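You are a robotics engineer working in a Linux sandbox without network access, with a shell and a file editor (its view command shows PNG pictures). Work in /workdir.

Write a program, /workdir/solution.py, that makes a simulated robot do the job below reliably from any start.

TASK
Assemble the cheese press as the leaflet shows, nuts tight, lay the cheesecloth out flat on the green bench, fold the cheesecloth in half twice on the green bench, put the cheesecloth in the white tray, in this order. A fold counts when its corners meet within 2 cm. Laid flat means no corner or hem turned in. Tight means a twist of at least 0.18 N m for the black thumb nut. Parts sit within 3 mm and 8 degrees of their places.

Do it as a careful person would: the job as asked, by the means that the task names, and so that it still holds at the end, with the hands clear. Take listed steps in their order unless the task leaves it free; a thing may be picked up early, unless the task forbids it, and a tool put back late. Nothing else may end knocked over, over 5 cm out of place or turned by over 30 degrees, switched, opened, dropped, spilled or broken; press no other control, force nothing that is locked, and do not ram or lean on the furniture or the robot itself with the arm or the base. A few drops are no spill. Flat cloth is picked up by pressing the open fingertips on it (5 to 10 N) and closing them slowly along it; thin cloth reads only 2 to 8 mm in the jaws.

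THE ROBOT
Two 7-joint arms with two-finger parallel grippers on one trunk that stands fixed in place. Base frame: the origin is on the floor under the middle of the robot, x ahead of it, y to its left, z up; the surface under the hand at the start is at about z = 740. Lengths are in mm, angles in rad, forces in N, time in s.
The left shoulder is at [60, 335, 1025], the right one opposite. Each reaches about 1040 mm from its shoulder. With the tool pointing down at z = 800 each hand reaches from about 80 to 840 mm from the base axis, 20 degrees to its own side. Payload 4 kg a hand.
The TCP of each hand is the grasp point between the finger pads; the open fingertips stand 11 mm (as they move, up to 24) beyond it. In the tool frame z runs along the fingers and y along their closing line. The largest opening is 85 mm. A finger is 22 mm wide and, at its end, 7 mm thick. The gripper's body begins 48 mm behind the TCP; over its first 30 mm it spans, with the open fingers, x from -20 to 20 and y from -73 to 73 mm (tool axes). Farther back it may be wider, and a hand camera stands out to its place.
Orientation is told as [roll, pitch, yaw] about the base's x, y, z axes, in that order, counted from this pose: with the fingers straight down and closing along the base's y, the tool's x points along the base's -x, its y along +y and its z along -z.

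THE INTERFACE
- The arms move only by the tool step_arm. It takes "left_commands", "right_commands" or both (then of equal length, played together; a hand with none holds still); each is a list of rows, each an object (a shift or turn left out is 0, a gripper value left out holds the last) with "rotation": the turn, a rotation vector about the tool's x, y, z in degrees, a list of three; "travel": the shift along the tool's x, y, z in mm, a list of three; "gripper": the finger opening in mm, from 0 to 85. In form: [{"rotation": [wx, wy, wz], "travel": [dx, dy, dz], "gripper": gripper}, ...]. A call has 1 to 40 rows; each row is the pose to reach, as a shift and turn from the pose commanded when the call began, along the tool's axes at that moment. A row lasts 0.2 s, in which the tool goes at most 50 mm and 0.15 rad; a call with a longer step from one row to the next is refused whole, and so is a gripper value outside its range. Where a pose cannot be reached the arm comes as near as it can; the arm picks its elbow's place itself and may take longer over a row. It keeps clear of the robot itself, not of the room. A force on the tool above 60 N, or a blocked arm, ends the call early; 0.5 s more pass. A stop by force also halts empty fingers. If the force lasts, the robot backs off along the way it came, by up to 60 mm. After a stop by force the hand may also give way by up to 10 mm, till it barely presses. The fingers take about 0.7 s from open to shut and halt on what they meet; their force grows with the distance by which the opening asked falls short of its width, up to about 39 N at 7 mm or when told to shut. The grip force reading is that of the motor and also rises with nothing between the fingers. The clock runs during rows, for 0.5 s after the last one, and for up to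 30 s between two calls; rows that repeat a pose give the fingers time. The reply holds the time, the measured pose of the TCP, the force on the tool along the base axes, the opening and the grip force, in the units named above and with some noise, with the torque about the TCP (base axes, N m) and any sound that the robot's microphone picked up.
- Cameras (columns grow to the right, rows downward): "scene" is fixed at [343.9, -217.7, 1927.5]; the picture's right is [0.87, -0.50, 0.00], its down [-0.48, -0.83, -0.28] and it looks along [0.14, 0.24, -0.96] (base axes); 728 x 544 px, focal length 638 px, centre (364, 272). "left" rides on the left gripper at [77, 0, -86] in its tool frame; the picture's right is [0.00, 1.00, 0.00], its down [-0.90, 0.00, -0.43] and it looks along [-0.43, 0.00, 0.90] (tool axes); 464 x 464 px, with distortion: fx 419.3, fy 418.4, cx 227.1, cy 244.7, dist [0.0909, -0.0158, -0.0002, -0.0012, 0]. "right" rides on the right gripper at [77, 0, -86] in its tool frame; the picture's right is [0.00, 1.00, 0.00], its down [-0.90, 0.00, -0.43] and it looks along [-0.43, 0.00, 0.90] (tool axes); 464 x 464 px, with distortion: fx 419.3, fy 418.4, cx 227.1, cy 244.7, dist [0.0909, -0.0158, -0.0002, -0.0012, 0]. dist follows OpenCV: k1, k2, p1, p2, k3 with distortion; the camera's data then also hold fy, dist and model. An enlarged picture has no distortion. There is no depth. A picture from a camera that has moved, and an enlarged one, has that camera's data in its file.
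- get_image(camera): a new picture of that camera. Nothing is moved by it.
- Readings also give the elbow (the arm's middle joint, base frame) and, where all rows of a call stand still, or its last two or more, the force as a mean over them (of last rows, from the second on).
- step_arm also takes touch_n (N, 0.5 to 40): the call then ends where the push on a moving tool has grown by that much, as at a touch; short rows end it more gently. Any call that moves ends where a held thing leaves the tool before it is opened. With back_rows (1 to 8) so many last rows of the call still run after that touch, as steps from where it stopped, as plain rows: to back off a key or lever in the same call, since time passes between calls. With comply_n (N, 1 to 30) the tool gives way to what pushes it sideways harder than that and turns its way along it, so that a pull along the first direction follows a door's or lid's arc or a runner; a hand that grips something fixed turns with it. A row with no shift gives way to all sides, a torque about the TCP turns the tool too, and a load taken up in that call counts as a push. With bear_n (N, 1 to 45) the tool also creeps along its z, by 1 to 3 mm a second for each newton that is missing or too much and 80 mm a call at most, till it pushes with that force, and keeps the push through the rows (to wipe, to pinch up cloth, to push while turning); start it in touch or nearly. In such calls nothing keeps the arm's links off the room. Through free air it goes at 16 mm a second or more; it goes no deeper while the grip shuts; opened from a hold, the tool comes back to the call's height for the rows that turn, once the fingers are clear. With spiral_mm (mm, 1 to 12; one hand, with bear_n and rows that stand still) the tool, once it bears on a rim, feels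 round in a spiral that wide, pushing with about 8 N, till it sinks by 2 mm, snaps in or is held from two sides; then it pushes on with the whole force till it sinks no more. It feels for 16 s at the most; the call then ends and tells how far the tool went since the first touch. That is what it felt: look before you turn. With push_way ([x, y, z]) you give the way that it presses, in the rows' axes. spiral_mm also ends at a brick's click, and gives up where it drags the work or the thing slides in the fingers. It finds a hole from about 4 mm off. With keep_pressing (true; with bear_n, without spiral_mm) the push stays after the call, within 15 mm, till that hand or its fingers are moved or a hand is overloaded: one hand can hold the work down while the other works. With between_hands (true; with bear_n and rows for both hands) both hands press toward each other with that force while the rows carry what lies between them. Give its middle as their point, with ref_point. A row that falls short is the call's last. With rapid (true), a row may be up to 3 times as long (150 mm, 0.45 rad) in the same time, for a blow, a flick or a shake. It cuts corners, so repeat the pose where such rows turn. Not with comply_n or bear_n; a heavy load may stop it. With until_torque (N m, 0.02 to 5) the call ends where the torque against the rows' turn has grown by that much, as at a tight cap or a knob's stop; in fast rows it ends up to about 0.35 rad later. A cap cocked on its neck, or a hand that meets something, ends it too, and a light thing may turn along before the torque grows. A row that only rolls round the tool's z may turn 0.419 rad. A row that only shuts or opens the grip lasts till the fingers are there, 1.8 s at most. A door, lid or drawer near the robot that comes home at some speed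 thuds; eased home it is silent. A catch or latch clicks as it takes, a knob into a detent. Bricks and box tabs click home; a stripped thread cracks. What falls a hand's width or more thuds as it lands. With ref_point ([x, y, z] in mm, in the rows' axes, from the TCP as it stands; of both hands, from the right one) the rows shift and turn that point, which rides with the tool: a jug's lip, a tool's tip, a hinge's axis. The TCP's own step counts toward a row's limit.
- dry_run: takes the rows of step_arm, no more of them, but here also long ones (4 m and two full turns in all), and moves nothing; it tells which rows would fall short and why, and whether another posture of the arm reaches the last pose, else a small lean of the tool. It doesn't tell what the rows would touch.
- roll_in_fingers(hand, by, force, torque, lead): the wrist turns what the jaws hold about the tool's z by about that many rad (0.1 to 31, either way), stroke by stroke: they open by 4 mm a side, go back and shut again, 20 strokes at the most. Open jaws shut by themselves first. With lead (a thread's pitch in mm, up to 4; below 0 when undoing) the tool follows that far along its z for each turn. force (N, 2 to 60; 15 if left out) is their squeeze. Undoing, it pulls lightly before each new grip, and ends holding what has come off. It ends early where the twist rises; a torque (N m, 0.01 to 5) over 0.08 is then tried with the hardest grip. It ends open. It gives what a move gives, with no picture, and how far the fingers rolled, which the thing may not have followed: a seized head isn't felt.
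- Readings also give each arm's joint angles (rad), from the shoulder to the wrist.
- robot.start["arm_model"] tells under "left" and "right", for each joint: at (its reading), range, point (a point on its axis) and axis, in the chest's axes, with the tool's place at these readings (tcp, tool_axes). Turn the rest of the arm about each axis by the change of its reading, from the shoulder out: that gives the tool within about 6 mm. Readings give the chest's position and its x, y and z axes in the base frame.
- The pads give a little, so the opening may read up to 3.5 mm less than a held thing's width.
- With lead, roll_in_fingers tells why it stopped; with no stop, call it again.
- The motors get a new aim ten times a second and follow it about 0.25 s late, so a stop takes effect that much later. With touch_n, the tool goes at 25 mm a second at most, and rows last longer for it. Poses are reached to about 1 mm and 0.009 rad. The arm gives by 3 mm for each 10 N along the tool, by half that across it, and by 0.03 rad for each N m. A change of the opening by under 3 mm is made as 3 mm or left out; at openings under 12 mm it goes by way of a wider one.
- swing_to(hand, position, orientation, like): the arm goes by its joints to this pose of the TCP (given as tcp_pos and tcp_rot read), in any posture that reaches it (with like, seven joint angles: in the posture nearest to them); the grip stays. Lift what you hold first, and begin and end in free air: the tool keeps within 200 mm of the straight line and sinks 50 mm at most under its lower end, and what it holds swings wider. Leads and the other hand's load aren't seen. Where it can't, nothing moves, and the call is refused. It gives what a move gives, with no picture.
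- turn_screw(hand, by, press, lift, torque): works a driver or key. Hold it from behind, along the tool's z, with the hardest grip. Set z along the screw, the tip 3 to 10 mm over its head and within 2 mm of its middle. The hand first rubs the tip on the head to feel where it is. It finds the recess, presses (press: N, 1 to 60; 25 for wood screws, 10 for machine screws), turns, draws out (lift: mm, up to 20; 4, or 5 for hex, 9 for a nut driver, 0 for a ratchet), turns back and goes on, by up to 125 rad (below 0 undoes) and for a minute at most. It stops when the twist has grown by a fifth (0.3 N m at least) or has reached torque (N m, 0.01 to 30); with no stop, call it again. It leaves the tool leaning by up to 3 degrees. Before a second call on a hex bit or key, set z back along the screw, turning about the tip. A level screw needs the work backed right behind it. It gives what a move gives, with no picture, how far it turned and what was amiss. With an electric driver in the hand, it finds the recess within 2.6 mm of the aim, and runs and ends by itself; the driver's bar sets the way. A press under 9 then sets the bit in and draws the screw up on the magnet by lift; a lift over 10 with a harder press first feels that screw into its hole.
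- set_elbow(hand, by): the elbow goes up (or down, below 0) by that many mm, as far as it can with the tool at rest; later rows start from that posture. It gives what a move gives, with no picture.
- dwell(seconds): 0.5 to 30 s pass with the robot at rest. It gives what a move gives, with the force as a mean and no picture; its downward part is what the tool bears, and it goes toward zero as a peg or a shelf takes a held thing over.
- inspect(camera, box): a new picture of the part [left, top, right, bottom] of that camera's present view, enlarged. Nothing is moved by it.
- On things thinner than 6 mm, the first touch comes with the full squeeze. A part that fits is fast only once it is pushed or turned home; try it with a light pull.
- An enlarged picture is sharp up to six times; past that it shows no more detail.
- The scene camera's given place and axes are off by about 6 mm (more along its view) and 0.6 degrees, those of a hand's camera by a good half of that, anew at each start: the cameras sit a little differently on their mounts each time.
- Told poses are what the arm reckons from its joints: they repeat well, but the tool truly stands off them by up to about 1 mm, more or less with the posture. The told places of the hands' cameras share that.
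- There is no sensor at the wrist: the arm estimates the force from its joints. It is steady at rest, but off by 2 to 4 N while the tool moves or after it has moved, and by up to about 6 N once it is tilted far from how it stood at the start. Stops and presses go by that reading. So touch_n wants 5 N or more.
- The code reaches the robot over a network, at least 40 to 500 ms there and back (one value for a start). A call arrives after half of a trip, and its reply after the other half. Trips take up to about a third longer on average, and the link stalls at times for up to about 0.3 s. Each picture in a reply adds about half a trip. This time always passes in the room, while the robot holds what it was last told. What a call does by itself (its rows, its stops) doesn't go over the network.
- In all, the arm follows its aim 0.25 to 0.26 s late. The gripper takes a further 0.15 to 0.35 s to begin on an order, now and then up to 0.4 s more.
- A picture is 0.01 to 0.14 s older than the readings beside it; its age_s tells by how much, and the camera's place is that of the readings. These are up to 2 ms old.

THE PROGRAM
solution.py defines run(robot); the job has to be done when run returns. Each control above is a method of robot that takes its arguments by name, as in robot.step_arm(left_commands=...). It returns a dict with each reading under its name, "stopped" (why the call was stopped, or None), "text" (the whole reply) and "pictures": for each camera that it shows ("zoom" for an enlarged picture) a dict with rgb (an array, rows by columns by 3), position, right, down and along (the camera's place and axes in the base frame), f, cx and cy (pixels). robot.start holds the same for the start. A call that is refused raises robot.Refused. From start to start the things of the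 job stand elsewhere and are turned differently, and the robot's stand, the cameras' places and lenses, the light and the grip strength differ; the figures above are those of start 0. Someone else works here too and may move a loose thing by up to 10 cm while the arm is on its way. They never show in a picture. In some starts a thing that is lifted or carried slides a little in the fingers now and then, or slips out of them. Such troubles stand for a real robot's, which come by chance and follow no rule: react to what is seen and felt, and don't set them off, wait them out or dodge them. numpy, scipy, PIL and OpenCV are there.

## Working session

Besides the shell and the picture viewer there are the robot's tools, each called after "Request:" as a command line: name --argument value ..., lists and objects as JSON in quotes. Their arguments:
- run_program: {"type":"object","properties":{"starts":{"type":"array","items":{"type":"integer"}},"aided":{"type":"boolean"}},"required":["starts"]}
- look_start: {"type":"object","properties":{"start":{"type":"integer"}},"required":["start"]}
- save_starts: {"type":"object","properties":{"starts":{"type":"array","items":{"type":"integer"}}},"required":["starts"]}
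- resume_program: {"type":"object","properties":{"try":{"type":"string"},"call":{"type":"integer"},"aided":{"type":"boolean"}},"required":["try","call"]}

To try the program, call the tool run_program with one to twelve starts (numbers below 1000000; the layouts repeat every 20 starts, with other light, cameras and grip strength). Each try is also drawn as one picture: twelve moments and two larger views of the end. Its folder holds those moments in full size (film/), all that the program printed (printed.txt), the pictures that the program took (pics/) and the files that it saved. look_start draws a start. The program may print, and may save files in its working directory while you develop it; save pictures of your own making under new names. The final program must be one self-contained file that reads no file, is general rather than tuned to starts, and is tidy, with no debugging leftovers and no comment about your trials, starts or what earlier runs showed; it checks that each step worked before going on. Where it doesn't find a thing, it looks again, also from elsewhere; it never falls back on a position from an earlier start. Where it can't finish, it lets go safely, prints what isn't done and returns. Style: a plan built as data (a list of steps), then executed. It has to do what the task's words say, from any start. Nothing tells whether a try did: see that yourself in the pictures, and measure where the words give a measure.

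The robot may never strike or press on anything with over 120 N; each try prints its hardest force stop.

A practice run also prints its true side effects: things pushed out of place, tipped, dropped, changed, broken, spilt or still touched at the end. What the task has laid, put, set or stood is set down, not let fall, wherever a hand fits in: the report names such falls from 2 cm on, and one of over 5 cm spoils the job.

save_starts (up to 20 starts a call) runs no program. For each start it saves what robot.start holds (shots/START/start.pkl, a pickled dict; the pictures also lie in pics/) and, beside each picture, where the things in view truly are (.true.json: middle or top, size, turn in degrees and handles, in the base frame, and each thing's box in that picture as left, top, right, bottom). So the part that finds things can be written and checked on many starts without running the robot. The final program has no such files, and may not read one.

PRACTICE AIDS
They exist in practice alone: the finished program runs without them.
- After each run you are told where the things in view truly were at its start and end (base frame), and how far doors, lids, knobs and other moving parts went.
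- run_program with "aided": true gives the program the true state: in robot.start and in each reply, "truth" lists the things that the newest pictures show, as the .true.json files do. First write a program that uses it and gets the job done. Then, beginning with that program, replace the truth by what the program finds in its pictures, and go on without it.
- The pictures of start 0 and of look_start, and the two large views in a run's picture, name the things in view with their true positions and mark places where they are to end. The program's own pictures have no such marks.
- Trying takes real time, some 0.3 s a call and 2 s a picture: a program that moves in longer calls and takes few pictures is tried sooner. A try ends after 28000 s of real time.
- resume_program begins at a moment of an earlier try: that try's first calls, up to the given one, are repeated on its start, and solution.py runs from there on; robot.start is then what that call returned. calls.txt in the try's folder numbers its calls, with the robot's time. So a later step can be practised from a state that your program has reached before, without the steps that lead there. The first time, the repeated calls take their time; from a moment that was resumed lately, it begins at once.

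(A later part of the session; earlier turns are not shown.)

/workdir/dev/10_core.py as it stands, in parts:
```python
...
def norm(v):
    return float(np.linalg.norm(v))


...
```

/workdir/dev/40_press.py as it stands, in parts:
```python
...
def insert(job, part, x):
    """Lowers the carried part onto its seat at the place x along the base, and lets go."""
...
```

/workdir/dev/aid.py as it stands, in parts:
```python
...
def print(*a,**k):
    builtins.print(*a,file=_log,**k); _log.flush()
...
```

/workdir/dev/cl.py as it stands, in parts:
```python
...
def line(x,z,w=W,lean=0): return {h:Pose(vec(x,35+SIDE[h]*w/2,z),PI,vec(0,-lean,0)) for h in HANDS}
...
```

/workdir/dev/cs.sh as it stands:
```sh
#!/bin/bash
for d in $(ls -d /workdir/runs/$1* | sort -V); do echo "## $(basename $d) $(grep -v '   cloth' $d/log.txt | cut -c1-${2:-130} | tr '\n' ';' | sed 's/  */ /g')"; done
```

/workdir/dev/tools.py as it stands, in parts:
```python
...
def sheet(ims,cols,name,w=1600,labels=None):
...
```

```bash
cd /workdir; cat dev/40_press.py dev/main_p6.py dev/trace.py dev/show.py; dev/cs.sh 025
```

```text
# ---------------------------------------------------------------- the press: finding things

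@dataclass(eq=False)
class Part:
    """A part of the press and how it is handled. Heights are counted from its underside.

    The fingers close on width, aside from its axis, with their tips at the height tips. In the base's frame
    it meets its guide at the height mouth and ends at the height seat. It may hang askew in the hand by slack.
    """
    kind: Kind
    width: float
    aside: float
    tips: float
    mouth: float
    seat: float
    slack: float
    footprint: tuple

    @property
    def opening(self):
        return self.width + 20


HOOP_PART = Part(HOOP, width=4.3, aside=41, tips=29, mouth=29, seat=23, slack=0.06, footprint=((0, 55),))
FOLLOWER_PART = Part(FOLLOWER, width=32, aside=0, tips=45, mouth=75, seat=29, slack=0.06, footprint=((0, 50),))
BAR_PART = Part(BAR, width=30, aside=0, tips=2, mouth=ROD_TOP, seat=99, slack=0.11,
                footprint=((-80, 25), (-45, 25), (0, 42), (45, 25), (80, 25)))
NUT_PART = Part(NUT, width=32, aside=0, tips=5, mouth=ROD_TOP, seat=124, slack=0.12, footprint=((0, 42),))
NUT_RUN = 36.0
NUT_PITCH = 1.25
NUT_TORQUE = 0.35
PRESS_AREA = vec(520, 200, BENCH), 420


def over(point, height, yaw=None):
    """The left hand's pose above a point."""
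    yaw = easy_yaw("left", point) if yaw is None else yaw
    return within_reach("left", Pose(at_height(point, height), yaw))


def look_from(job, pose, **options):
    job.arms.travel("left", pose, **options)
    return job.look("left")


def with_press(job, view):
    """Tells the view which parts already stand on the base."""
    view.blockers += [(part.kind.shape, job.base @ Frame(vec(x, 0, part.seat))) for part, x in job.fitted]
    return view


def sight_base(job, view, slack=1.0):
    """Corrects the base's place by this picture. Returns whether it shows the base there."""
    frame = fit([view], BASE.shape, job.base, vec(slack, slack, 0.1, 1e-4, 1e-4, slack / 120), (4 + 3 * slack, 5, 4, 3, 2, 2))
    choices = [(frame, agreement([view], BASE.shape, frame) + 0.05)]
    if choices[0][1] < 0.55:
        choices.append(find_nearby(view, BASE, job.base, 25))
    frame, rating = max(choices, key=lambda choice: choice[1])
    if rating > 0.5:
        job.base = Frame(at_height(frame.p, BENCH), about_z(frame.yaw))
    return rating > 0.5


def find_base(job):
    """Finds the base from afar and then from above. The first time, this also calibrates the cameras."""
    for seen in find_from_afar(job.survey(), BASE, *PRESS_AREA)[:2]:
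        centre = easy_yaw("left", seen.p)
        view = look_from(job, over(seen.p + along(centre) * -20, 965))
        view.blockers += [(part.kind.shape, seen @ Frame(vec(x, 0, part.seat))) for part, x in job.fitted]
        frame, rating = find_nearby(view, BASE, seen, 45)
        if rating < 0.35:
            continue
        if job.base is None:
            views = [view] + [look_from(job, over(frame.p - along(yaw) * 20, height, yaw), height=945)
                              for yaw, height in ((centre + 2.1, 945), (centre - 2.1, 965))]
            frame = fit(views, BASE.shape, frame, vec(8, 8, 0.3, 1e-3, 1e-3, 0.1), (14, 10, 6, 4, 3, 2, 2), job.mounts["left"])
            if agreement(views, BASE.shape, frame) < 0.55:
                job.mounts["left"][:] = 0
                continue
            for x in (-ROD_X, ROD_X):
                job.add_landmark(seen.place(vec(x, 0, 23)), frame.place(vec(x, 0, 23)))
        elif wrap(frame.yaw - job.base.yaw) ** 2 > (PI / 2) ** 2:
            frame = frame @ Frame(np.zeros(3), about_z(PI))
        job.base = frame
        return
    raise Trouble("the base was not found")


def inspect_press(job, x=0.0):
    """A picture of the press from above the place x, with the base's place checked."""
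    for _ in range(2):
        spot = job.base.place(vec(x, 0, 0))
        yaw = nearest_yaw(job.base.yaw + PI / 2, easy_yaw("left", spot), PI)
        view = with_press(job, look_from(job, over(spot + along(yaw) * -15, 960, yaw), height=950))
        if sight_base(job, view, slack=3.0):
            return view
        find_base(job)
    raise Trouble("the base cannot be made out")


def rods_of(base):
    return [base.place(vec(x, 0, 0)) for x in (-ROD_X, ROD_X)]


def bring_in_reach(job):
    """Slides the bare base, held by its round boss, till the left hand can stand upright over both rods."""
    def range_of(base):
        return max(norm((rod - shoulder("left"))[:2]) for rod in rods_of(base))

    if range_of(job.base) < 688:
        return
    arms = job.arms
    away = at_height(job.base.p - shoulder("left"), 0)
    shift = unit(away) * min(0.0, 666 - norm(away))
    for turn in np.linspace(0, wrap(heading(away) + PI / 2 - job.base.yaw, PI), 13):
        if range_of(Frame(job.base.p + shift, about_z(job.base.yaw + turn))) < 676:
            break
    yaw = nearest_yaw(job.base.yaw + PI / 4, easy_yaw("left", job.base.p) - turn / 2, PI / 2)
    grasp = within_reach("left", Pose(job.base.p + UP * (23 + fingertip(85)), yaw))
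    arms.travel("left", within_reach("left", grasp.shifted(UP * 130)), grip=85)
    arms.move("left", grasp.shifted(UP * 15), speed=100)
    arms.lower("left", grasp.p[2] - 3)
    arms.move("left", arms.aim["left"].shifted(UP * (fingertip(76) - fingertip(85) + 0.7)), grip=85)
    arms.grip("left", 0)
    if arms.gap("left") > 70:
        arms.move("left", Pose(arms.aim["left"].p + shift, yaw + turn, grasp.lean), speed=40)
    arms.grip("left", 85)
    arms.move("left", within_reach("left", arms.aim["left"].shifted(UP * 140)), speed=120)
    find_base(job)
    if range_of(job.base) > 692:
        raise Trouble("the base is still out of reach")


def elbow_room(job, pose, opening):
    """The least distance of the hand from the base's rods, and of its fingers from the loose nuts."""
    def flat(points):
        return pose.frame.local(np.array([at_height(point, pose.p[2]) for point in points]).reshape(-1, 3))[:, :2]

    hand = [((77, 0), 34), ((0, 0), 48), ((0, 48), 30), ((0, -48), 30)]
    room = [norm(rod - centre) - radius for rod in flat(rods_of(job.base)) for centre, radius in hand]
    nuts = [nut for nut in flat([nut.p for nut in job.loose_nuts]) if norm(nut) > 22]
    return min(room + [norm(nut - (0, side * (opening / 2 + 4))) - 24 for nut in nuts for side in (-1, 1)])


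def grasp_for(job, part, frame):
    """The pose in which the left hand takes a part that lies at frame."""
    axis, easy, lean = frame.R[:, 2], easy_yaw("left", frame.p), np.zeros(3)
    if part.kind.period:
        choices = [(frame.yaw + turn, shift) for turn in (0, PI) for shift in (0, -30, 30)]
        lean = swing(UP, axis) * 0.4 * (frame.tilt > part.slack)
    elif frame.tilt > part.slack:
        choices = [(heading(axis) + turn, 0) for turn in (0, PI)]
    else:
        choices = [(easy + turn * PI / 6, 0) for turn in range(-4, 5)]
    rated = []
    for yaw, shift in choices:
        pinched = frame.place(vec(shift, 0, part.tips + 6)) + along(yaw + PI / 2) * part.aside
        pose = Pose(pinched + turned(lean) @ UP * (fingertip(part.width) - 6), nearest_yaw(yaw, easy), lean)
        twist = abs(pose.yaw - easy)
        rated.append((min(elbow_room(job, pose, part.opening), 6) - twist - 0.2 * abs(shift) - 100 * (twist > 2.6), pose))
    return within_reach("left", max(rated, key=lambda item: item[0])[1])


def home_in(job, part, guess):
    """Follows a part with the hand's camera till the hand stands over its grasp. Returns its frame, or None."""
    frame, last = guess, None
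    for looks in range(4):
        grasp = grasp_for(job, part, frame)
        if looks and norm((grasp.p - last.p)[:2]) < 8 and abs(grasp.yaw - last.yaw) < 0.25:
            return frame
        if looks == 3:
            return None
        height = grasp.p[2] + 45 + part.kind.spread
        view = look_from(job, over(grasp.p - along(grasp.yaw) * 0.2 * part.kind.spread, height, grasp.yaw),
                         height=height if looks else TRAVEL_Z, grip=85)
        frame, rating = find_nearby(view, part.kind, frame, 30)
        if rating < 0.5:
            return None
        last = grasp


def find_part(job, part):
    """Finds a loose part and leaves the left hand above it."""
    def loose(kind):
        found = find_from_afar(job.overview, kind, *PRESS_AREA)
        taken = [job.scene.pixels(job.base.place(vec(x, 0, other.seat + other.kind.shape.face))) for other, x in job.fitted]
        return [frame for frame in found
                if all(norm(job.scene.pixels(frame.place(UP * kind.shape.face)) - pixel) > 9 for pixel in taken)]

    job.survey()
    job.loose_nuts = loose(NUT)[:2]
    for seen in loose(part.kind)[:4]:
        frame = home_in(job, part, seen)
        if frame is not None:
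            top = UP * part.kind.shape.face
            if frame.tilt < part.slack and norm((frame.p - seen.p)[:2]) < 12:
                job.add_landmark(job.scene.on_level(job.scene.pixels(seen.place(top)), frame.place(top)[2]), frame.place(top))
            return frame
    raise Trouble(f"no loose {part.kind.name} was found")


# ---------------------------------------------------------------- the press: putting parts in place

def take(job, part, frame):
    """Picks the part up, and notes where it sits in the tool's frame."""
    arms = job.arms
    grasp = grasp_for(job, part, frame)
    arms.move("left", grasp.shifted(UP * 45), grasp.shifted(UP * 30), grip=part.opening)
    short = arms.lower("left", grasp.p[2])
    if short > 9:
        raise Trouble(f"something is in the way of the fingers at the {part.kind.name}")
    if short > 1.5:
        arms.move("left", arms.aim["left"].shifted(UP * 2))
    arms.grip("left", 0)
    if not part.width - 3.5 < arms.gap("left") < part.width + 7:
        raise Trouble(f"the fingers missed the {part.kind.name}")
    job.carried = part, arms.tool("left").inverse() @ frame
    if arms.move("left", arms.aim["left"].shifted(UP * 30), speed=80) or arms.gap("left") < part.width - 3.5:
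        raise Trouble(f"the {part.kind.name} slipped")


def let_go(job, part):
    job.arms.grip("left", part.opening)
    job.carried = None
    job.arms.move("left", within_reach("left", job.arms.aim["left"].shifted(UP * 45)), speed=120)


def pose_for(held, target):
    """The left hand's pose that brings the part, held so, to target."""
    return Pose.of(target @ held.inverse(), easy_yaw("left", target.p))


def upright(held):
    """The frame of a round part, turned about its own axis so that its x lies along the tool's."""
    axis = held.R[:, 2]
    ahead = unit(vec(-1, 0, 0) + axis * axis[0])
    return Frame(held.p, np.column_stack([ahead, np.cross(axis, ahead), axis]))


def set_down(job):
    """Stands the carried part on a free spot of the bench. Returns about where it is then."""
    part, held = job.carried
    spot = job.free_spot(part.footprint)
    yaw = nearest_yaw(spot.yaw, easy_yaw("left", spot.p), PI)
    held = upright(held)
    level = pose_for(held, Frame(spot.p, about_z(yaw)))
    pose = Pose(level.p, yaw, level.lean * min(1.0, 0.2 / max(norm(level.lean), 0.2)))
    pose = within_reach("left", pose.shifted(spot.p - (pose.frame @ held).p))
    job.arms.travel("left", pose.shifted(UP * 22))
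    job.arms.lower("left", pose.p[2] - 4, touch=6)
    let_go(job, part)
    return Frame(spot.p, about_z(yaw))


def fetch(job, part, frame=None):
    """Gets the part square into the hand. One that lies tilted or awkwardly is first stood on the bench."""
    for _ in range(3):
        frame = frame or find_part(job, part)
        take(job, part, frame)
        if job.carried[1].tilt < part.slack:
            return
        frame = home_in(job, part, set_down(job))
    raise Trouble(f"the {part.kind.name} does not lie level")


def sight_held(job, view):
    """Measures how the carried part sits in the hand now."""
    part, held = job.carried
    tool = job.arms.tool("left")
    tilt = 0.015 if part is NUT_PART else 0.05
    doubt = vec(2, 2, 1.5, tilt, tilt, 0.02 if part.kind.period else 1e-3)
    frames = [fit([view], part.kind.shape, tool @ Frame(held.p + vec(x, 0, z), held.R), doubt, (12, 9, 6, 4, 3, 2, 2))
              for x, z in ((0, 0), (3, 0), (-3, 0), (0, 4))]
    ratings = [agreement([view], part.kind.shape, frame) - 0.005 * norm(tool.local(frame.p) - held.p) for frame in frames]
    frame = frames[int(np.argmax(ratings))]
    job.carried = part, upright(tool.inverse() @ frame)
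    view.blockers.append((part.kind.shape, frame))
    if max(ratings) < 0.35 or job.carried[1].tilt > 2 * part.slack:
        raise Trouble(f"the {part.kind.name} has shifted in the fingers")


def insert(job, part, x):
    """Lowers the carried part onto its seat at the place x along the base, and lets go."""
    arms = job.arms

    def pose_at(height):
        place = job.base.place(vec(x, 0, height))
        yaw = nearest_yaw(job.base.yaw + (PI / 2 if part is NUT_PART else 0), easy_yaw("left", place), PI)
        return pose_for(upright(job.carried[1]), Frame(place, about_z(yaw)))

    for attempt in range(2):
        view = look_from(job, within_reach("left", pose_at(part.mouth + 25)), height=pose_at(ROD_TOP + 25).p[2])
        sight_held(job, view)
        if sight_base(job, with_press(job, view)):
            break
        if attempt:
            raise Trouble("the base cannot be made out")
        find_base(job)
    arms.settle("left", pose_at(part.mouth + 5))
    floor, speed = pose_at(part.seat).p[2] - 4, 10 if part is NUT_PART else 25
    short = arms.lower("left", floor, speed=speed)
    if short > 7.5:
        arms.play({"left": [arms.aim["left"]] * 2}, bear_n=10, spiral_mm=3)
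        short = arms.lower("left", floor, touch=9, speed=speed)
    if part is NUT_PART:
        sight_held(job, job.look("left"))
        short = (arms.tool("left") @ job.carried[1]).p[2] - (BENCH + part.seat - 4)
    if short > 14:
        arms.move("left", pose_at(part.mouth + 10), speed=60)
        raise Trouble(f"the {part.kind.name} does not go in")
    job.fitted.append((part, x))
    let_go(job, part)


def check_seat(job, part, x):
    """Looks at the part's seat. Returns the part's frame if it lies askew there, and whether it sits right."""
    view = inspect_press(job, x)
    view.blockers.pop(1 + job.fitted.index((part, x)))
    seat, shape = job.base @ Frame(vec(x, 0, part.seat)), part.kind.shape
    doubt = vec(1.5, 1.5, 2, 0.01, 0.01, 0.01 if part.kind.period else 1e-3)
    if part is NUT_PART:
        frames = [fit([view], shape, Frame(seat.p + UP * rise), doubt) for rise in (-7, 0, 7)]
        return None, max(agreement([view], shape, frame) for frame in frames) > 0.5
    level = fit([view], shape, seat, doubt)
    frame, rating = find_nearby(view, part.kind, seat, 25)
    if agreement([view], shape, level) > max(0.45, rating - 0.06):
        frame = level
    elif rating < 0.57:
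        return None, False
    off = seat.local(frame.p)
    return frame, norm(off[:2]) < 2.7 and abs(off[2]) < 3.5 and frame.tilt < 0.06


def install(job, part, x=0.0):
    """Puts a part on the press and checks that it sits there. One left askew on its seat is put in anew."""
    frame = None
    for _ in range(3):
        if (part, x) not in job.fitted:
            fetch(job, part, frame)
            insert(job, part, x)
        frame, seated = check_seat(job, part, x)
        if seated:
            return
        job.fitted.remove((part, x))
    raise Trouble(f"the {part.kind.name} does not sit right")


# ---------------------------------------------------------------- the press: the nuts

def steady_base(job):
    """Holds the base down with the right hand's fingertips, so that it cannot turn with a nut."""
    arms = job.arms
    inspect_press(job)
    corners = [job.base.place(vec(x, y, 23)) for x in (-84, 84) for y in (-46, 46)]
    spot = min(corners, key=lambda corner: norm(corner - shoulder("right")))
    back = unit(at_height(shoulder("right") - spot, 0))
    pose = Pose(spot + back * 15.6 + UP * 21.6, easy_yaw("right", spot), 1.05 * np.cross(UP, back))
    arms.move("left", within_reach("left", arms.aim["left"].at(1010)))
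    arms.travel("right", pose.shifted(back * 70 + UP * 70), grip=0)
    arms.move("right", pose.shifted(UP * 12), pose.shifted(UP * 3), speed=100)
    arms.press_down({"right": [arms.aim["right"]] * 6}, 25, keep_pressing=True)
    if norm(arms.tool("right").p - pose.p) > 9:
        raise Trouble("the right hand did not come to rest on the base")


def release_base(job):
    arms = job.arms
    arms.resync("right")
    lifted = arms.aim["right"].shifted(UP * 12)
    arms.move("right", lifted, lifted.shifted(UP * 20 - 90 * lifted.frame.R[:, 2]), speed=100)


def turn_nut(job, x):
    """Screws a nut some way down its rod. Returns whether it has come tight on the bar."""
    arms = job.arms
    sunk = min(job.wound[x], NUT_RUN) * NUT_PITCH / (2 * PI)
    grasp = job.base.place(vec(x, 0, NUT_PART.seat - sunk + NUT_PART.tips + fingertip(NUT_PART.width)))
    arms.travel("left", Pose(grasp + UP * 35, easy_yaw("left", grasp)), height=940, grip=NUT_PART.opening - 8)
    arms.settle("left", Pose(grasp, easy_yaw("left", grasp)))
    reply = arms.call("roll_in_fingers", hand="left", by=float(np.clip(NUT_RUN - job.wound[x], 5, 15)),
                      torque=NUT_TORQUE, lead=NUT_PITCH)
    arms.resync("left")
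    let_go(job, NUT_PART)
    if "nothing" in (reply["stopped"] or ""):
        raise Trouble("the fingers missed the nut")
    job.wound[x] += reply["fingers rolled"]
    return "torque asked for" in (reply["stopped"] or "") and job.wound[x] > NUT_RUN - 12


def tighten_nuts(job):
    """Screws the two nuts down by turns, so that the bar stays level, till both are tight."""
    steady_base(job)
    tight = [False]
    for x in (-ROD_X, ROD_X) * 8:
        tight.append(turn_nut(job, x))
        if all(tight[-2:]):
            release_base(job)
            if not all(check_seat(job, NUT_PART, x)[1] for x in job.wound):
                raise Trouble("a nut is not on its rod")
            return
    raise Trouble("the nuts do not come tight")

traced('turn_nut',lambda r,j,*a: f"{j.arms.joints('left')}"); traced('steady_base',lambda r,j: f"{j.arms.tool('right').p} {j.arms.force('right')}"); traced('bring_in_reach'); traced('recover')
PLAN=[Step("find base",find_base),Step("reach",bring_in_reach),Step("hoop",install,(HOOP_PART,)),Step("follower",install,(FOLLOWER_PART,)),Step("bar",install,(BAR_PART,)),
 Step("nut 1",install,(NUT_PART,-ROD_X)),Step("nut 2",install,(NUT_PART,ROD_X)),Step("tighten",tighten_nuts)]
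def run(robot):
    job=Job(robot)
    for st in PLAN[:-1]:
        print('=====',st.name,job.arms.ncall)
        if not attempt(job,st): print('GAVE UP'); break
    job.survey()
    if 'truth' in job.arms.reading: print(job.arms.reading['truth'])
import functools,traceback,time
def fmt(v):
    if isinstance(v,Frame): return f"F{v.p.round(1)}y{math.degrees(v.yaw):.1f}t{math.degrees(v.tilt):.1f}"
    if isinstance(v,Pose): return f"P{v.p.round(1)}y{v.yaw:.2f}l{norm(v.lean):.2f}"
    if isinstance(v,(Part,)): return v.kind.name
    if isinstance(v,Kind): return v.name
    if isinstance(v,(float,np.floating)): return f'{v:.2f}'
    if isinstance(v,(tuple,list)): return '('+', '.join(fmt(x) for x in v[:4])+')'
    if isinstance(v,(Job,View,Arms,dict)): return '.'
    return str(v)[:60]
J=[None]
def save(name,im):
    _k[0]+=1; Image.fromarray(im).save(f's{_k[0]:03d}_{name}.jpg',quality=90)
def draw(name,view,items):
    im=cv2.resize(view.rgb,None,fx=1.5,fy=1.5,interpolation=cv2.INTER_CUBIC)
    for shape,fr in items:
        for u in visible_edges(view,shape,fr)[1]: cv2.circle(im,(int(((u[0]+.5)*1.5-.5)*16),int(((u[1]+.5)*1.5-.5)*16)),20,(0,255,255),-1,cv2.LINE_AA,4)
    save(name,im)
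def traced(name,after=None,owner=None,quiet=False):
    f=getattr(owner,name) if owner else globals()[name]
    @functools.wraps(f)
    def w(*a,**k):
        try: r=f(*a,**k)
        except Trouble as e:
            print(f'{name} TROUBLE {e}'); raise
        x=after(r,*a,**k) if after else ''
        if not quiet: print(f"[{J[0].arms.reading['time_s']:.0f}s #{J[0].arms.ncall}] {name}({','.join(fmt(v) for v in a if fmt(v)!='.')}) -> {fmt(r)} {x or ''}")
        return r
    setattr(owner,name,w) if owner else globals().__setitem__(name,w)
_init=Job.__init__
def _i(self,robot): _init(self,robot); J[0]=self; self.arms.ncall=0
Job.__init__=_i
def _keep(name,o):
    if os.environ.get('KEEP','1')=='1': pickle.dump(o,open(f'k{_k[0]:03d}_{name}.pkl','wb'))
_look=Job.look
def _lk(self,hand):
    v=_look(self,hand); return v
traced('find_nearby',lambda r,v,k,*a: draw('near_'+k.name,v,[(k.shape,r[0])]))
traced('find_from_afar')
traced('sight_base',lambda r,j,v,**k: (draw('base',v,[(BASE.shape,j.base)]), f'{fmt(j.base)} a={agreement([v],BASE.shape,j.base):.2f}')[1])
def _sh(r,j,v):
    b=v.blockers.pop(); draw('held',v,[b]); a=agreement([v],*b); v.blockers.append(b); return f'{fmt(j.carried[1])} axis{np.degrees(j.carried[1].R[:2,2])} a={a:.2f}'
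traced('sight_held',_sh)
traced('find_base',lambda r,j: f"{fmt(j.base)} mount {j.mounts['left'][:3]} {np.degrees(j.mounts['left'][3:]).round(2).tolist()}")
traced('take',lambda r,j,*a: f"held {fmt(j.carried[1])} gap {j.arms.gap('left')}")
traced('set_down'); traced('check_seat',lambda r,j,p,x: r[0] is not None and f'off {(j.base@Frame(vec(x,0,p.seat))).local(r[0].p)}')
traced('lower',lambda r,a,h,*x,**k:f'{a.tool(h).p}',Arms); traced('settle',lambda r,a,h,p:f'err {a.tool(h).p-p.p}',Arms)
import sys; sys.path.insert(0,'/workdir/dev')
from tools import *
run=sys.argv[1]; pat=sys.argv[2] if len(sys.argv)>2 else 's[0-9]*.png'; cols=int(sys.argv[3]) if len(sys.argv)>3 else 4; w=int(sys.argv[4]) if len(sys.argv)>4 else 1600
fs=[f for p in pat.split(",") for f in sorted(glob.glob(f"/workdir/runs/{run}/{p}"),key=lambda f:(int(f.split("/")[3].split("start")[1]),f))]
sheet([np.array(Image.open(f).convert('RGB')) for f in fs],cols,'a',w,labels=[f.split('/')[3].split('start')[1]+' '+os.path.basename(f)[:-4] for f in fs])
## 025_start35 variant 40 0 8 0;shut [2.0, 3.2]; shut [2.0, 2.0] z [np.float64(740.9), np.float64(740.4)]; hang [2.0, 2.0];miss1 [17. -5.] [ 4. -12.]; width 162.05204932473953; shut [5.2, 5.2] z [np.float64(740.7), np.float64(741.7)]; hang [2.0, 2.3];spread2 89.80534505250787 miss [51. -4.] [17. -2.]; shut [2.0, 6.7] z [np.float64(741.5), np.float64(742.2)]; hang [2.0, 2.3];spread3 89.1852005660132 miss [51. 1.] [-3. -4.];
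## 025_start55 variant 50 0 8 0;shut [2.0, 3.2]; shut [2.0, 2.0] z [np.float64(741.3), np.float64(740.9)]; hang [2.0, 2.0];miss1 [20. -2.] [18. 19.]; width 160.8250906026897; shut [2.0, 3.2] z [np.float64(742.0), np.float64(741.1)]; hang [2.0, 2.8];spread2 82.76472678623425 miss [31. 18.] [-21. 19.]; shut [7.2, 6.4] z [np.float64(742.5), np.float64(741.4)]; hang [2.0, 6.0];spread3 70.21395872616783 miss [25. 5.] [-12. 24.];
## 025_start75 variant 60 0 8 0;shut [2.0, 2.0]; #16 step_arm: stops so far: 1, the hardest at 60 N | stopped in row 9 (left hand): the force on the tool passed its limit at 60 ; shut [2.0, 2.4] z [np.float64(741.0), np.float64(741.6)]; #18 step_arm: stops so far: 1, the hardest at 60 N; hang [2.0, 2.0]; #20 step_arm: stops so far: 1, the hardest at 60 N; #21 step_arm: stops so far: 1, the hardest at 60 N; #22 step_arm: stops so far: 1, the hardest at 60 N; #23 step_arm: stops so far: 1, the hardest at 60 N;miss1 [ 30. -18.] [30. -4.]; width 156.9349936601051; #25 step_arm: stops so far: 1, the hardest at 60 N; #26 step_arm: stops so far: 1, the hardest at 60 N; #27 step_arm: stops so far: 1, the hardest at 60 N; #28 step_arm: stops so far: 1, the hardest at 60 N; shut [2.8, 2.4] z [np.float64(741.3), np.float64(742.2)]; #30 step_arm: stops so far: 1, the hardest at 60 N; hang [2.8, 2.0]; #32 step_arm: stops so far: 1, the hardest at 60 N; #33 step_arm: stops so far: 1, the hardest at 60 N; #34 step_arm: stops so far: 1, the hardest at 60 N; #35 step_arm: stops so far: 1, the hardest at 60 N;spread2 61.814237842102365 miss [15. 45.] [-7. 19.]; #37 step_arm: stops so far: 1, the hardest at 60 N; #38 step_arm: stops so far: 1, the hardest at 60 N; #39 step_arm: stops so far: 1, the hardest at 60 N; #40 step_arm: stops so far: 1, the hardest at 60 N; shut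 [3.2, 3.6] z [np.float64(744.0), np.float64(742.7)]; #42 step_arm: stops so far: 1, the hardest at 60 N; hang [3.2, 3.6]; #44 step_arm: stops so far: 1, the hardest at 60 N; #45 step_arm: stops so far: 1, the hardest at 60 N; #46 step_arm: stops so far: 1, the hardest at 60 N; #47 step_arm: stops so far: 1, the hardest at 60 N;spread3 80.0812087820857 miss [26. 50.] [ 25. -10.];
## 025_start95 variant 50 0.5 8 0;shut [1.9, 1.9]; shut [1.6, 1.9] z [np.float64(740.9), np.float64(740.9)]; hang [1.6, 1.9];miss1 [11. 4.] [10. 5.]; width 153.79906092173215; shut [6.5, 5.9] z [np.float64(742.5), np.float64(741.6)]; hang [4.3, 2.4];spread2 13.892443989449804 miss [ 7. 12.] [-9. 8.]; #38 step_arm: right hand out of reach, approached as far as the arm can: row 1 (row 1: joint 1, 7 at its end (1 is at the should; q [-0.24, 1.07, -1.42, 2.04, -1.96, -1.03, -0.06] [3.07, -0.72, 2.09, 2.02, 0.8, 0.71, -3.05]; #40 step_arm: right hand out of reach, approached as far as the arm can: row 2 (row 2: joint 1, 7 at its end (1 is at the should; q [-0.22, 1.08, -1.39, 2.05, -1.93, -1.01, -0.08] [3.06, -0.75, 2.08, 2.02, 0.82, 0.7, -3.05]; shut [38.3, 37.5] z [np.float64(792.3), np.float64(816.2)]; #42 step_arm: right hand out of reach, approached as far as the arm can: row 1 (row 1: joint 1, 7 at its end (1 is at the should; q [-0.21, 1.1, -1.36, 2.06, -1.9, -0.99, -0.1] [3.06, -0.75, 2.08, 2.02, 0.82, 0.7, -3.05]; hang [38.3, 37.5]; #44 step_arm: right hand out of reach, approached as far as the arm can: row 28 (row 28: joint 7 at its end (1 is at the shoulde; q [0.56, 1.23, -1.06, 1.36, -1.58, -1.05, -0.26] [2.23, -0.84, 2.13, 2.33, 1.73, 0.44, -3.05];spread3 13.892443989449804 miss [ 7. 12.] [-9. 8.];
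## 025_start115 variant 50 0 8 20;shut [1.9, 1.9]; shut [1.9, 4.8] z [np.float64(740.9), np.float64(740.9)]; hang [1.9, 1.9];miss1 [6. 4.] [ 14. -23.]; width 160.08985345942264; shut [5.5, 2.9] z [np.float64(741.3), np.float64(741.0)]; hang [1.9, 1.9];spread2 202.2473732833136 miss [50. 96.] [11. 9.]; shut [7.7, 6.0] z [np.float64(741.6), np.float64(741.7)]; hang [2.4, 2.4];spread3 170.60187572239644 miss [31. 4.] [-5. 2.];
## 025_start135 variant 50 0 25 0;shut [2.0, 2.4]; shut [2.0, 4.1] z [np.float64(740.8), np.float64(740.3)]; hang [2.0, 1.5];miss1 [30. -2.] [23. 16.]; width 158.14394148253277; shut [10.0, 3.6] z [np.float64(741.2), np.float64(742.6)]; hang [8.0, 2.7];spread2 53.71219600798314 miss [ 49. -22.] [3. 7.]; shut [4.4, 2.4] z [np.float64(741.5), np.float64(740.9)]; hang [2.7, 2.4];spread3 56.43580423808985 miss [56. -7.] [-24. 22.];
## 025_start155 variant 40 0.7 8 10;shut [2.1, 3.1]; shut [2.1, 3.1] z [np.float64(740.7), np.float64(740.6)]; hang [2.1, 2.1];miss1 [5. 7.] [1. 1.]; width 159.25624254830035; shut [2.1, 6.1] z [np.float64(741.0), np.float64(740.6)]; hang [2.1, 2.1]; #32 step_arm: left hand out of reach, approached as far as the arm can: row 14 (row 14: joint 4 at its end (1 is at the shoulder; q [0.32, 1.11, -0.95, 2.53, -0.9, -1.41, -1.3] [1.58, 0.91, 0.58, 2.46, -0.31, -0.56, -2.54]; #33 step_arm: left hand out of reach, approached as far as the arm can: row 2 (row 2: joint 4, 6 at its end (1 is at the shoulde; q [0.19, 1.63, -1.5, 2.53, -0.97, -2.05, -0.91] [1.63, 0.89, 0.59, 2.47, -0.34, -0.54, -2.54]; #34 step_arm: left hand out of reach, approached as far as the arm can: row 2 (row 2: joint 4 at its end (1 is at the shoulder);; q [0.22, 1.48, -1.5, 2.54, -1.09, -1.96, -1.0] [1.66, 0.76, 0.58, 2.48, -0.51, -0.47, -2.33];spread2 76.32168761236873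 miss [-19. 38.] [ 13. -11.]; #38 step_arm: right hand out of reach, approached as far as the arm can: row 2 (row 2: joint 1, 7 at its end (1 is at the should; q [-0.22, 1.12, -1.38, 2.01, -1.91, -1.02, -0.08] [3.06, -0.82, 2.12, 2.01, 0.89, 0.68, -3.05]; #39 step_arm: right hand out of reach, approached as far as the arm can: row 3 (row 3: joint 1, 7 at its end (1 is at the should; q [-0.21, 1.13, -1.36, 2.01, -1.89, -1.01, -0.09] [3.06, -0.82, 2.13, 2.01, 0.9, 0.67, -3.06]; #40 step_arm: right hand out of reach, approached as far as the arm can: row 1 (row 1: joint 1, 7 at its end (1 is at the should; q [-0.2, 1.13, -1.34, 2.01, -1.88, -1.0, -0.1] [3.06, -0.82, 2.14, 2.01, 0.91, 0.66, -3.06]; shut [35.3, 35.3] z [np.float64(769.9), np.float64(786.8)]; #42 step_arm: right hand out of reach, approached as far as the arm can: row 1 (row 1: joint 1, 7 at its end (1 is at the should; q [-0.2, 1.14, -1.34, 2.01, -1.87, -1.0, -0.1] [3.06, -0.82, 2.14, 2.01, 0.91, 0.66, -3.06]; hang [35.3, 35.3]; #44 step_arm: right hand out of reach, approached as far as the arm can: row 27 (row 27: joint 7 at its end (1 is at the shoulde; q [0.55, 1.24, -1.08, 1.36, -1.57, -1.07, -0.26] [2.18, -0.91, 2.05, 2.33, 1.73, 0.53, -3.04];spread3 76.32168761236873 miss [-19. 38.] [ 13. -11.];
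```

```bash
cd /workdir; ls runs/025_start95; python3 dev/show.py '025_start95' 's[0-9]*.png' 5 1700
```

```text
calls.txt
film
film.png
log.txt
pics
printed.txt
s01_flat.png
s02_p1.png
s03_hang1.png
s04_fold1.png
s05_p2.png
s06_hang2.png
s07_fold2.png
s08_p3.png
s09_hang3.png
s10_tray.png
solution.py
```

View /workdir/v/a.png

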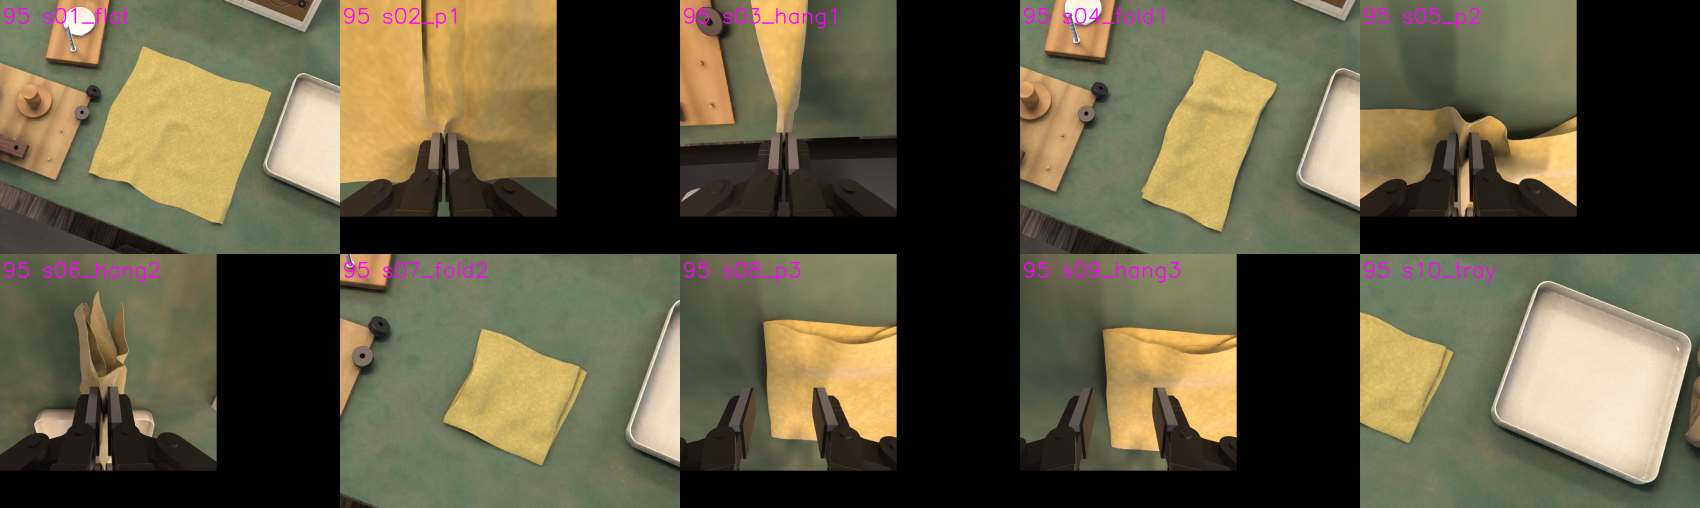

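```bash
cd /workdir; cat dev/tools.py; ls shots/0 shots/0/pics; python3 - <<'E'
import json,glob
f=glob.glob('/workdir/shots/0/**/*scene*.true.json',recursive=True)[0]
T=json.load(open(f)); T=T['things'] if isinstance(T,dict) else T
for t in T: print({k:v for k,v in t.items() if k not in('box',)})
E
```

```text
import pickle,glob,numpy as np,cv2,sys,os
from PIL import Image
def lib():
    src=''.join(open(f).read() for f in sorted(glob.glob('/workdir/dev/[1-9][0-9]_*.py')))
    import types
    m=types.ModuleType('sol'); sys.modules['sol']=m; open('/tmp/sol_lib.py','w').write(src); exec(compile(src,'/tmp/sol_lib.py','exec'),m.__dict__); return m
def data(n,run='005'): return pickle.load(open(glob.glob(f'/workdir/runs/{run}_start{n}/data.pkl')[0],'rb'))
STARTS=[20,21,22,23,24,25,26,27,28,29,32,35]
def sheet(ims,cols,name,w=1600,labels=None):
    h0=max(i.shape[0] for i in ims); w0=max(i.shape[1] for i in ims)
    out=[]
    for k,i in enumerate(ims):
        if i.ndim==2: i=np.dstack([i]*3)
        o=np.zeros((h0,w0,3),np.uint8); o[:i.shape[0],:i.shape[1]]=i[...,:3]
        if labels: cv2.putText(o,str(labels[k]),(5,int(22*w0*cols/w)+2),0,.7*w0*cols/w,(255,0,255),2)
        out.append(o)
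    while len(out)%cols: out.append(out[0]*0)
    im=np.vstack([np.hstack(out[k:k+cols]) for k in range(0,len(out),cols)])
    if im.shape[1]!=w: im=cv2.resize(im,(w,int(im.shape[0]*w/im.shape[1])),interpolation=cv2.INTER_AREA if im.shape[1]>w else cv2.INTER_CUBIC)
    Image.fromarray(im).save(f'/workdir/v/{name}.png')
def topview(c,x0,x1,y0,y1,z,res):
    X,Y=np.meshgrid(np.arange(x1,x0,-res),np.arange(y1,y0,-res),indexing='ij')
    d=np.stack([X,Y,X*0+z],-1)-c['position']; w=d@c['along']
    return cv2.remap(c['rgb'],(c['cx']+c['f']*(d@c['right'])/w).astype('f4'),(c['cy']+c['f']*(d@c['down'])/w).astype('f4'),cv2.INTER_LINEAR)
def overlay(S,view,items,scale=2,box=None):
    im=cv2.resize(view.rgb,None,fx=scale,fy=scale,interpolation=cv2.INTER_CUBIC)
    for shape,fr in items:
        for u in S.visible_edges(view,shape,fr)[1]:
            cv2.circle(im,(int(((u[0]+.5)*scale-.5)*16),int(((u[1]+.5)*scale-.5)*16)),18,(0,255,255),-1,cv2.LINE_AA,4)
    if box is not None:
        c=view.pixels(items[0][1].place([0,0,items[0][0].face/2])); p=box*scale; im=np.pad(im,((p,p),(p,p),(0,0)))
        u,v=np.clip((c*scale).astype(int),0,[im.shape[1]-2*p,im.shape[0]-2*p]); im=im[v:v+2*p,u:u+2*p]
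    return im
def hview(S,c,mount=np.zeros(6),gap=85): return S.View(c,mount,[(S.fingers(gap),S.Frame(*c['tool']))])
def tr(D,n): return [t for t in D['truth'] if t['name']==n]
shots/0:
pics
start.pkl

shots/0/pics:
000_left.json
000_left.png
000_left.true.json
000_right.json
000_right.png
000_right.true.json
000_scene.json
000_scene.png
000_scene.true.json
{'name': 'cheese press base', 'centre': [691.0, 265.0, 810.0], 'size': [200.0, 120.0, 140.0], 'yaw': 153.0, 'tilt': 0, 'foot_top_z': [740.0, 880.0]}
{'name': 'cheese hoop', 'centre': [528.0, 439.0, 774.0], 'size': [86.0, 86.0, 52.0], 'yaw': -159.0, 'tilt': 11, 'foot_top_z': [737.0, 810.0]}
{'name': 'wooden follower', 'centre': [490.0, 300.0, 784.0], 'size': [76.0, 76.0, 70.0], 'yaw': -90.0, 'tilt': 0, 'foot_top_z': [749.0, 819.0]}
{'name': 'press bar', 'centre': [380.0, 360.0, 766.0], 'size': [184.0, 30.0, 18.0], 'yaw': -90.0, 'tilt': 0, 'foot_top_z': [757.0, 775.0]}
{'name': 'black thumb nut', 'centre': [342.0, 231.0, 753.0], 'size': [32.0, 32.0, 16.0], 'yaw': 102.0, 'tilt': 39, 'foot_top_z': [734.0, 772.0]}
{'name': 'black thumb nut', 'centre': [532.0, 227.0, 757.0], 'size': [32.0, 32.0, 16.0], 'yaw': 11.0, 'tilt': 0, 'foot_top_z': [749.0, 765.0]}
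{'name': 'cheesecloth', 'centre': [504.0, -19.0, 748.0], 'corners': [[355.0, 63.0, 741.0], [389.0, -156.0, 742.0], [641.0, -134.0, 741.0], [645.0, 66.0, 741.0]], 'top_z': 792.0, 'own_corners': [[641.0, -134.0, 741.0], [645.0, 66.0, 741.0], [355.0, 63.0, 741.0], [389.0, -156.0, 742.0]], 'lies_open': 0.61}
{'name': 'green bench', 'top': [713.0, -120.0, 740.0], 'size': [1220.0, 790.0], 'yaw': -90.0}
{'name': 'cloth tray', 'top': [678.0, -311.0, 744.0], 'size': [234.0, 234.0], 'yaw': -81.0}
{'name': 'press parts board', 'centre': [450.0, 325.0, 748.0], 'size': [270.0, 200.0, 17.0], 'yaw': -90.0, 'tilt': 0, 'foot_top_z': [740.0, 757.0]}
{'name': 'white tray', 'centre': [678.0, -311.0, 755.0], 'size': [240.0, 240.0, 30.0], 'yaw': -81.0, 'tilt': 0, 'foot_top_z': [740.0, 770.0]}
```

```bash
cd /workdir; cat > /tmp/plan.py <<'E'
import sys,json; sys.path.insert(0,'/workdir/dev')
from tools import *
ims=[]
def P(x,y): return (int((650-y)/3.4),int((1050-x)/3.4))
for n in range(20):
    T=json.load(open(f'/workdir/shots/{n}/pics/000_scene.true.json')); T=T['things'] if isinstance(T,dict) else T
    im=np.full((270,370,3),40,np.uint8)
    T.sort(key=lambda t:t['name']!='green bench')
    for t in T:
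        if t['name']=='cheesecloth':
            cv2.polylines(im,[np.array([P(*c[:2]) for c in t['own_corners']])],True,(255,255,0),1); continue
        c=t.get('centre',t.get('top')); 
        if 'size' not in t or c is None: print(n,t); continue
        a=np.radians(t['yaw']); u=np.array([np.cos(a),np.sin(a)]); v=np.array([-u[1],u[0]])
        q=np.array([P(*(c[:2]+u*i*t['size'][0]/2+v*j*t['size'][1]/2)) for i,j in((1,1),(1,-1),(-1,-1),(-1,1))])
        if t['name']=='green bench': cv2.fillPoly(im,[q],(50,90,70))
        else: cv2.polylines(im,[q],True,(255,255,255) if 'tray' in t['name'] else (255,150,80) if 'base' in t['name'] else (150,150,255),1)
    for x in range(200,1001,100): cv2.line(im,P(x,-600),P(x,-585),(200,200,200),1)
    for y in range(-500,601,100): cv2.line(im,P(150,y),P(165 if y else 200,y),(200,200,200),1)
    ims.append(im)
    print(n,sorted(set(t['name'] for t in T)-{'cheese press base','cheese hoop','wooden follower','press bar','black thumb nut','cheesecloth','green bench','cloth tray','press parts board','white tray'}))
sheet(ims,5,'a',1850,labels=list(range(20)))
E
python3 /tmp/plan.py | grep -v '\[\]'
```

```text
2 ['cheese press leaflet']
7 ['cheese press leaflet']
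```

View /workdir/v/a.png

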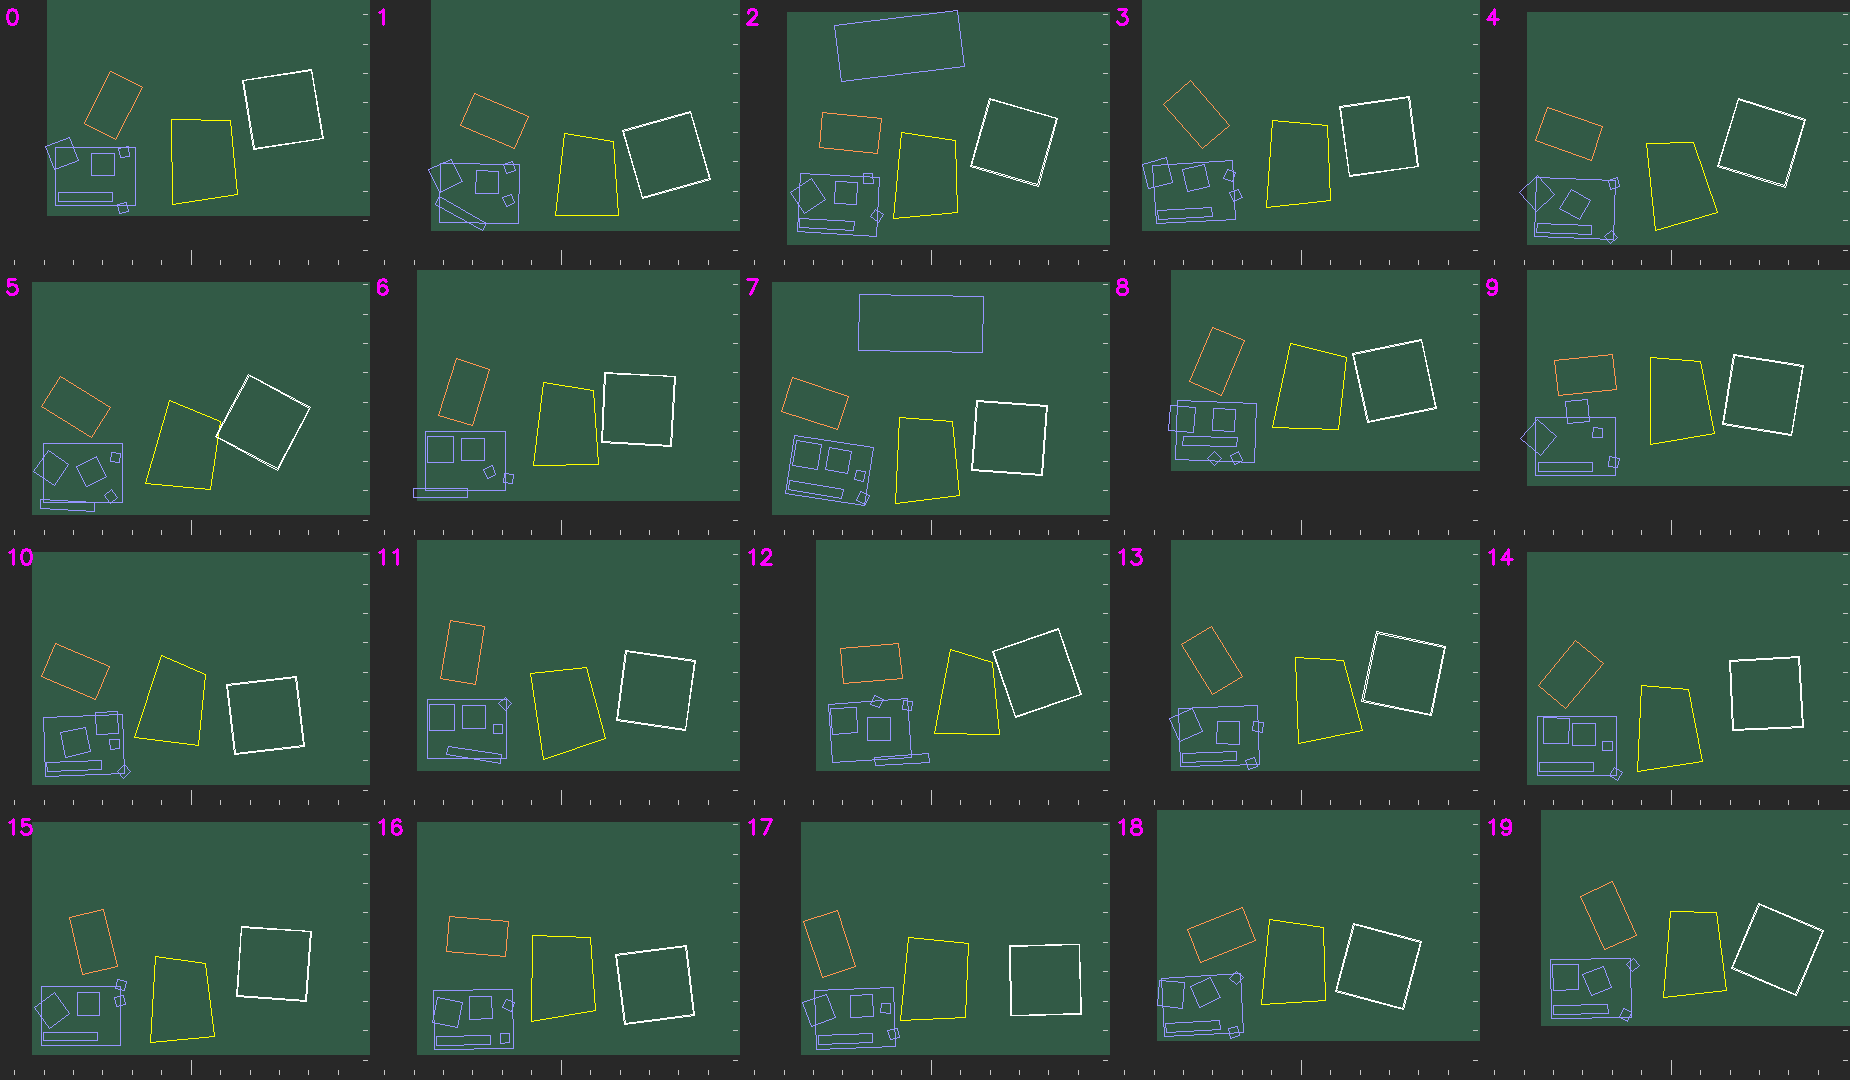

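```bash
cd /workdir; cat > /tmp/clear.py <<'E'
import sys,json; sys.path.insert(0,'/workdir/dev')
from tools import *
def sd(t,P):
    c=np.array(t.get('centre',t.get('top'))[:2]); a=np.radians(t['yaw']); u=np.array([np.cos(a),np.sin(a)]); v=np.array([-u[1],u[0]])
    q=np.abs(np.stack([(P-c)@u,(P-c)@v],-1))-np.array(t['size'][:2])/2
    return np.linalg.norm(np.maximum(q,0),axis=-1)+np.minimum(q.max(-1),0)
s=np.linspace(-155,155,32); per=np.concatenate([np.c_[s,s*0+155],np.c_[s,s*0-155],np.c_[s*0+155,s],np.c_[s*0-155,s]])
for n in range(20):
    T=json.load(open(f'/workdir/shots/{n}/pics/000_scene.true.json')); T=T['things'] if isinstance(T,dict) else T
    D={t['name']:t for t in T}
    C=np.stack(np.meshgrid(np.arange(420,600,5),np.arange(-150,150,2.5),indexing='ij'),-1).reshape(-1,2)
    out=[]
    for names,amax in((('press parts board','white tray','cheese press base'),0),(('press parts board','white tray','cheese press base'),25),(('press parts board','white tray'),25)):
        best=(-99,)
        for a in np.radians(np.arange(-amax,amax+1,2.5)):
            R=np.array([[np.cos(a),-np.sin(a)],[np.sin(a),np.cos(a)]]); P=C[:,None]+per@R.T
            cl=np.min([sd(D[k],P) for k in names]+[-sd(D['green bench'],P)+5],axis=(0,2))
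            r=np.minimum(cl,25)-.01*np.abs(C[:,0]-500)-2*abs(a); i=r.argmax()
            if r[i]>best[0]: best=(r[i],round(cl[i]),C[i].tolist(),round(np.degrees(a)))
        out.append(best[1:])
    print(n,'edge',D['green bench']['top'][0]-395,*out)
E
python3 /tmp/clear.py
```

```text
0 edge 318.0 (25, [500.0, -12.5], 0) (25, [500.0, -12.5], 0) (25, [500.0, -12.5], 0)
1 edge 268.0 (17, [435.0, -40.0], 0) (18, [455.0, -55.0], 7) (26, [500.0, -40.0], 7)
2 edge 218.0 (0, [425.0, 20.0], 0) (4, [595.0, 12.5], -7) (27, [595.0, 25.0], -15)
3 edge 268.0 (25, [490.0, 45.0], 0) (27, [500.0, 42.5], 2) (27, [500.0, 42.5], 2)
4 edge 218.0 (19, [495.0, 15.0], 0) (26, [595.0, 10.0], -7) (26, [595.0, 10.0], -7)
5 edge 218.0 (3, [500.0, 75.0], 0) (27, [595.0, 70.0], -20) (27, [595.0, 70.0], -20)
6 edge 268.0 (8, [500.0, 27.5], 0) (8, [500.0, 27.5], 0) (8, [500.0, 27.5], 0)
7 edge 218.0 (15, [595.0, 27.5], 0) (25, [595.0, 32.5], -12) (25, [595.0, 32.5], -12)
8 edge 368.0 (16, [535.0, -20.0], 0) (22, [585.0, -32.5], 12) (22, [585.0, -32.5], 12)
9 edge 318.0 (24, [495.0, 5.0], 0) (24, [495.0, 5.0], 0) (26, [500.0, 7.5], 0)
10 edge 218.0 (20, [595.0, 57.5], 0) (26, [500.0, 57.5], 7) (26, [500.0, 57.5], 7)
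11 edge 268.0 (26, [500.0, -5.0], 0) (26, [500.0, -5.0], 0) (26, [500.0, -5.0], 0)
12 edge 268.0 (-2, [420.0, -87.5], 0) (6, [470.0, -102.5], 18) (6, [500.0, -92.5], 18)
13 edge 268.0 (22, [595.0, -30.0], 0) (23, [535.0, -27.5], 2) (23, [535.0, -27.5], 2)
14 edge 218.0 (27, [500.0, -15.0], 0) (27, [500.0, -15.0], 0) (27, [500.0, -15.0], 0)
15 edge 218.0 (25, [500.0, 27.5], 0) (25, [500.0, 27.5], 0) (25, [500.0, 27.5], 0)
16 edge 218.0 (19, [500.0, -12.5], 0) (25, [480.0, -12.5], 5) (25, [505.0, -10.0], 5)
17 edge 218.0 (26, [500.0, -85.0], 0) (26, [500.0, -85.0], 0) (26, [500.0, -85.0], 0)
18 edge 268.0 (1, [435.0, 40.0], 0) (4, [435.0, 42.5], 2) (10, [595.0, 37.5], -25)
19 edge 318.0 (6, [495.0, -42.5], 0) (12, [595.0, -47.5], -7) (17, [535.0, -32.5], 2)
```

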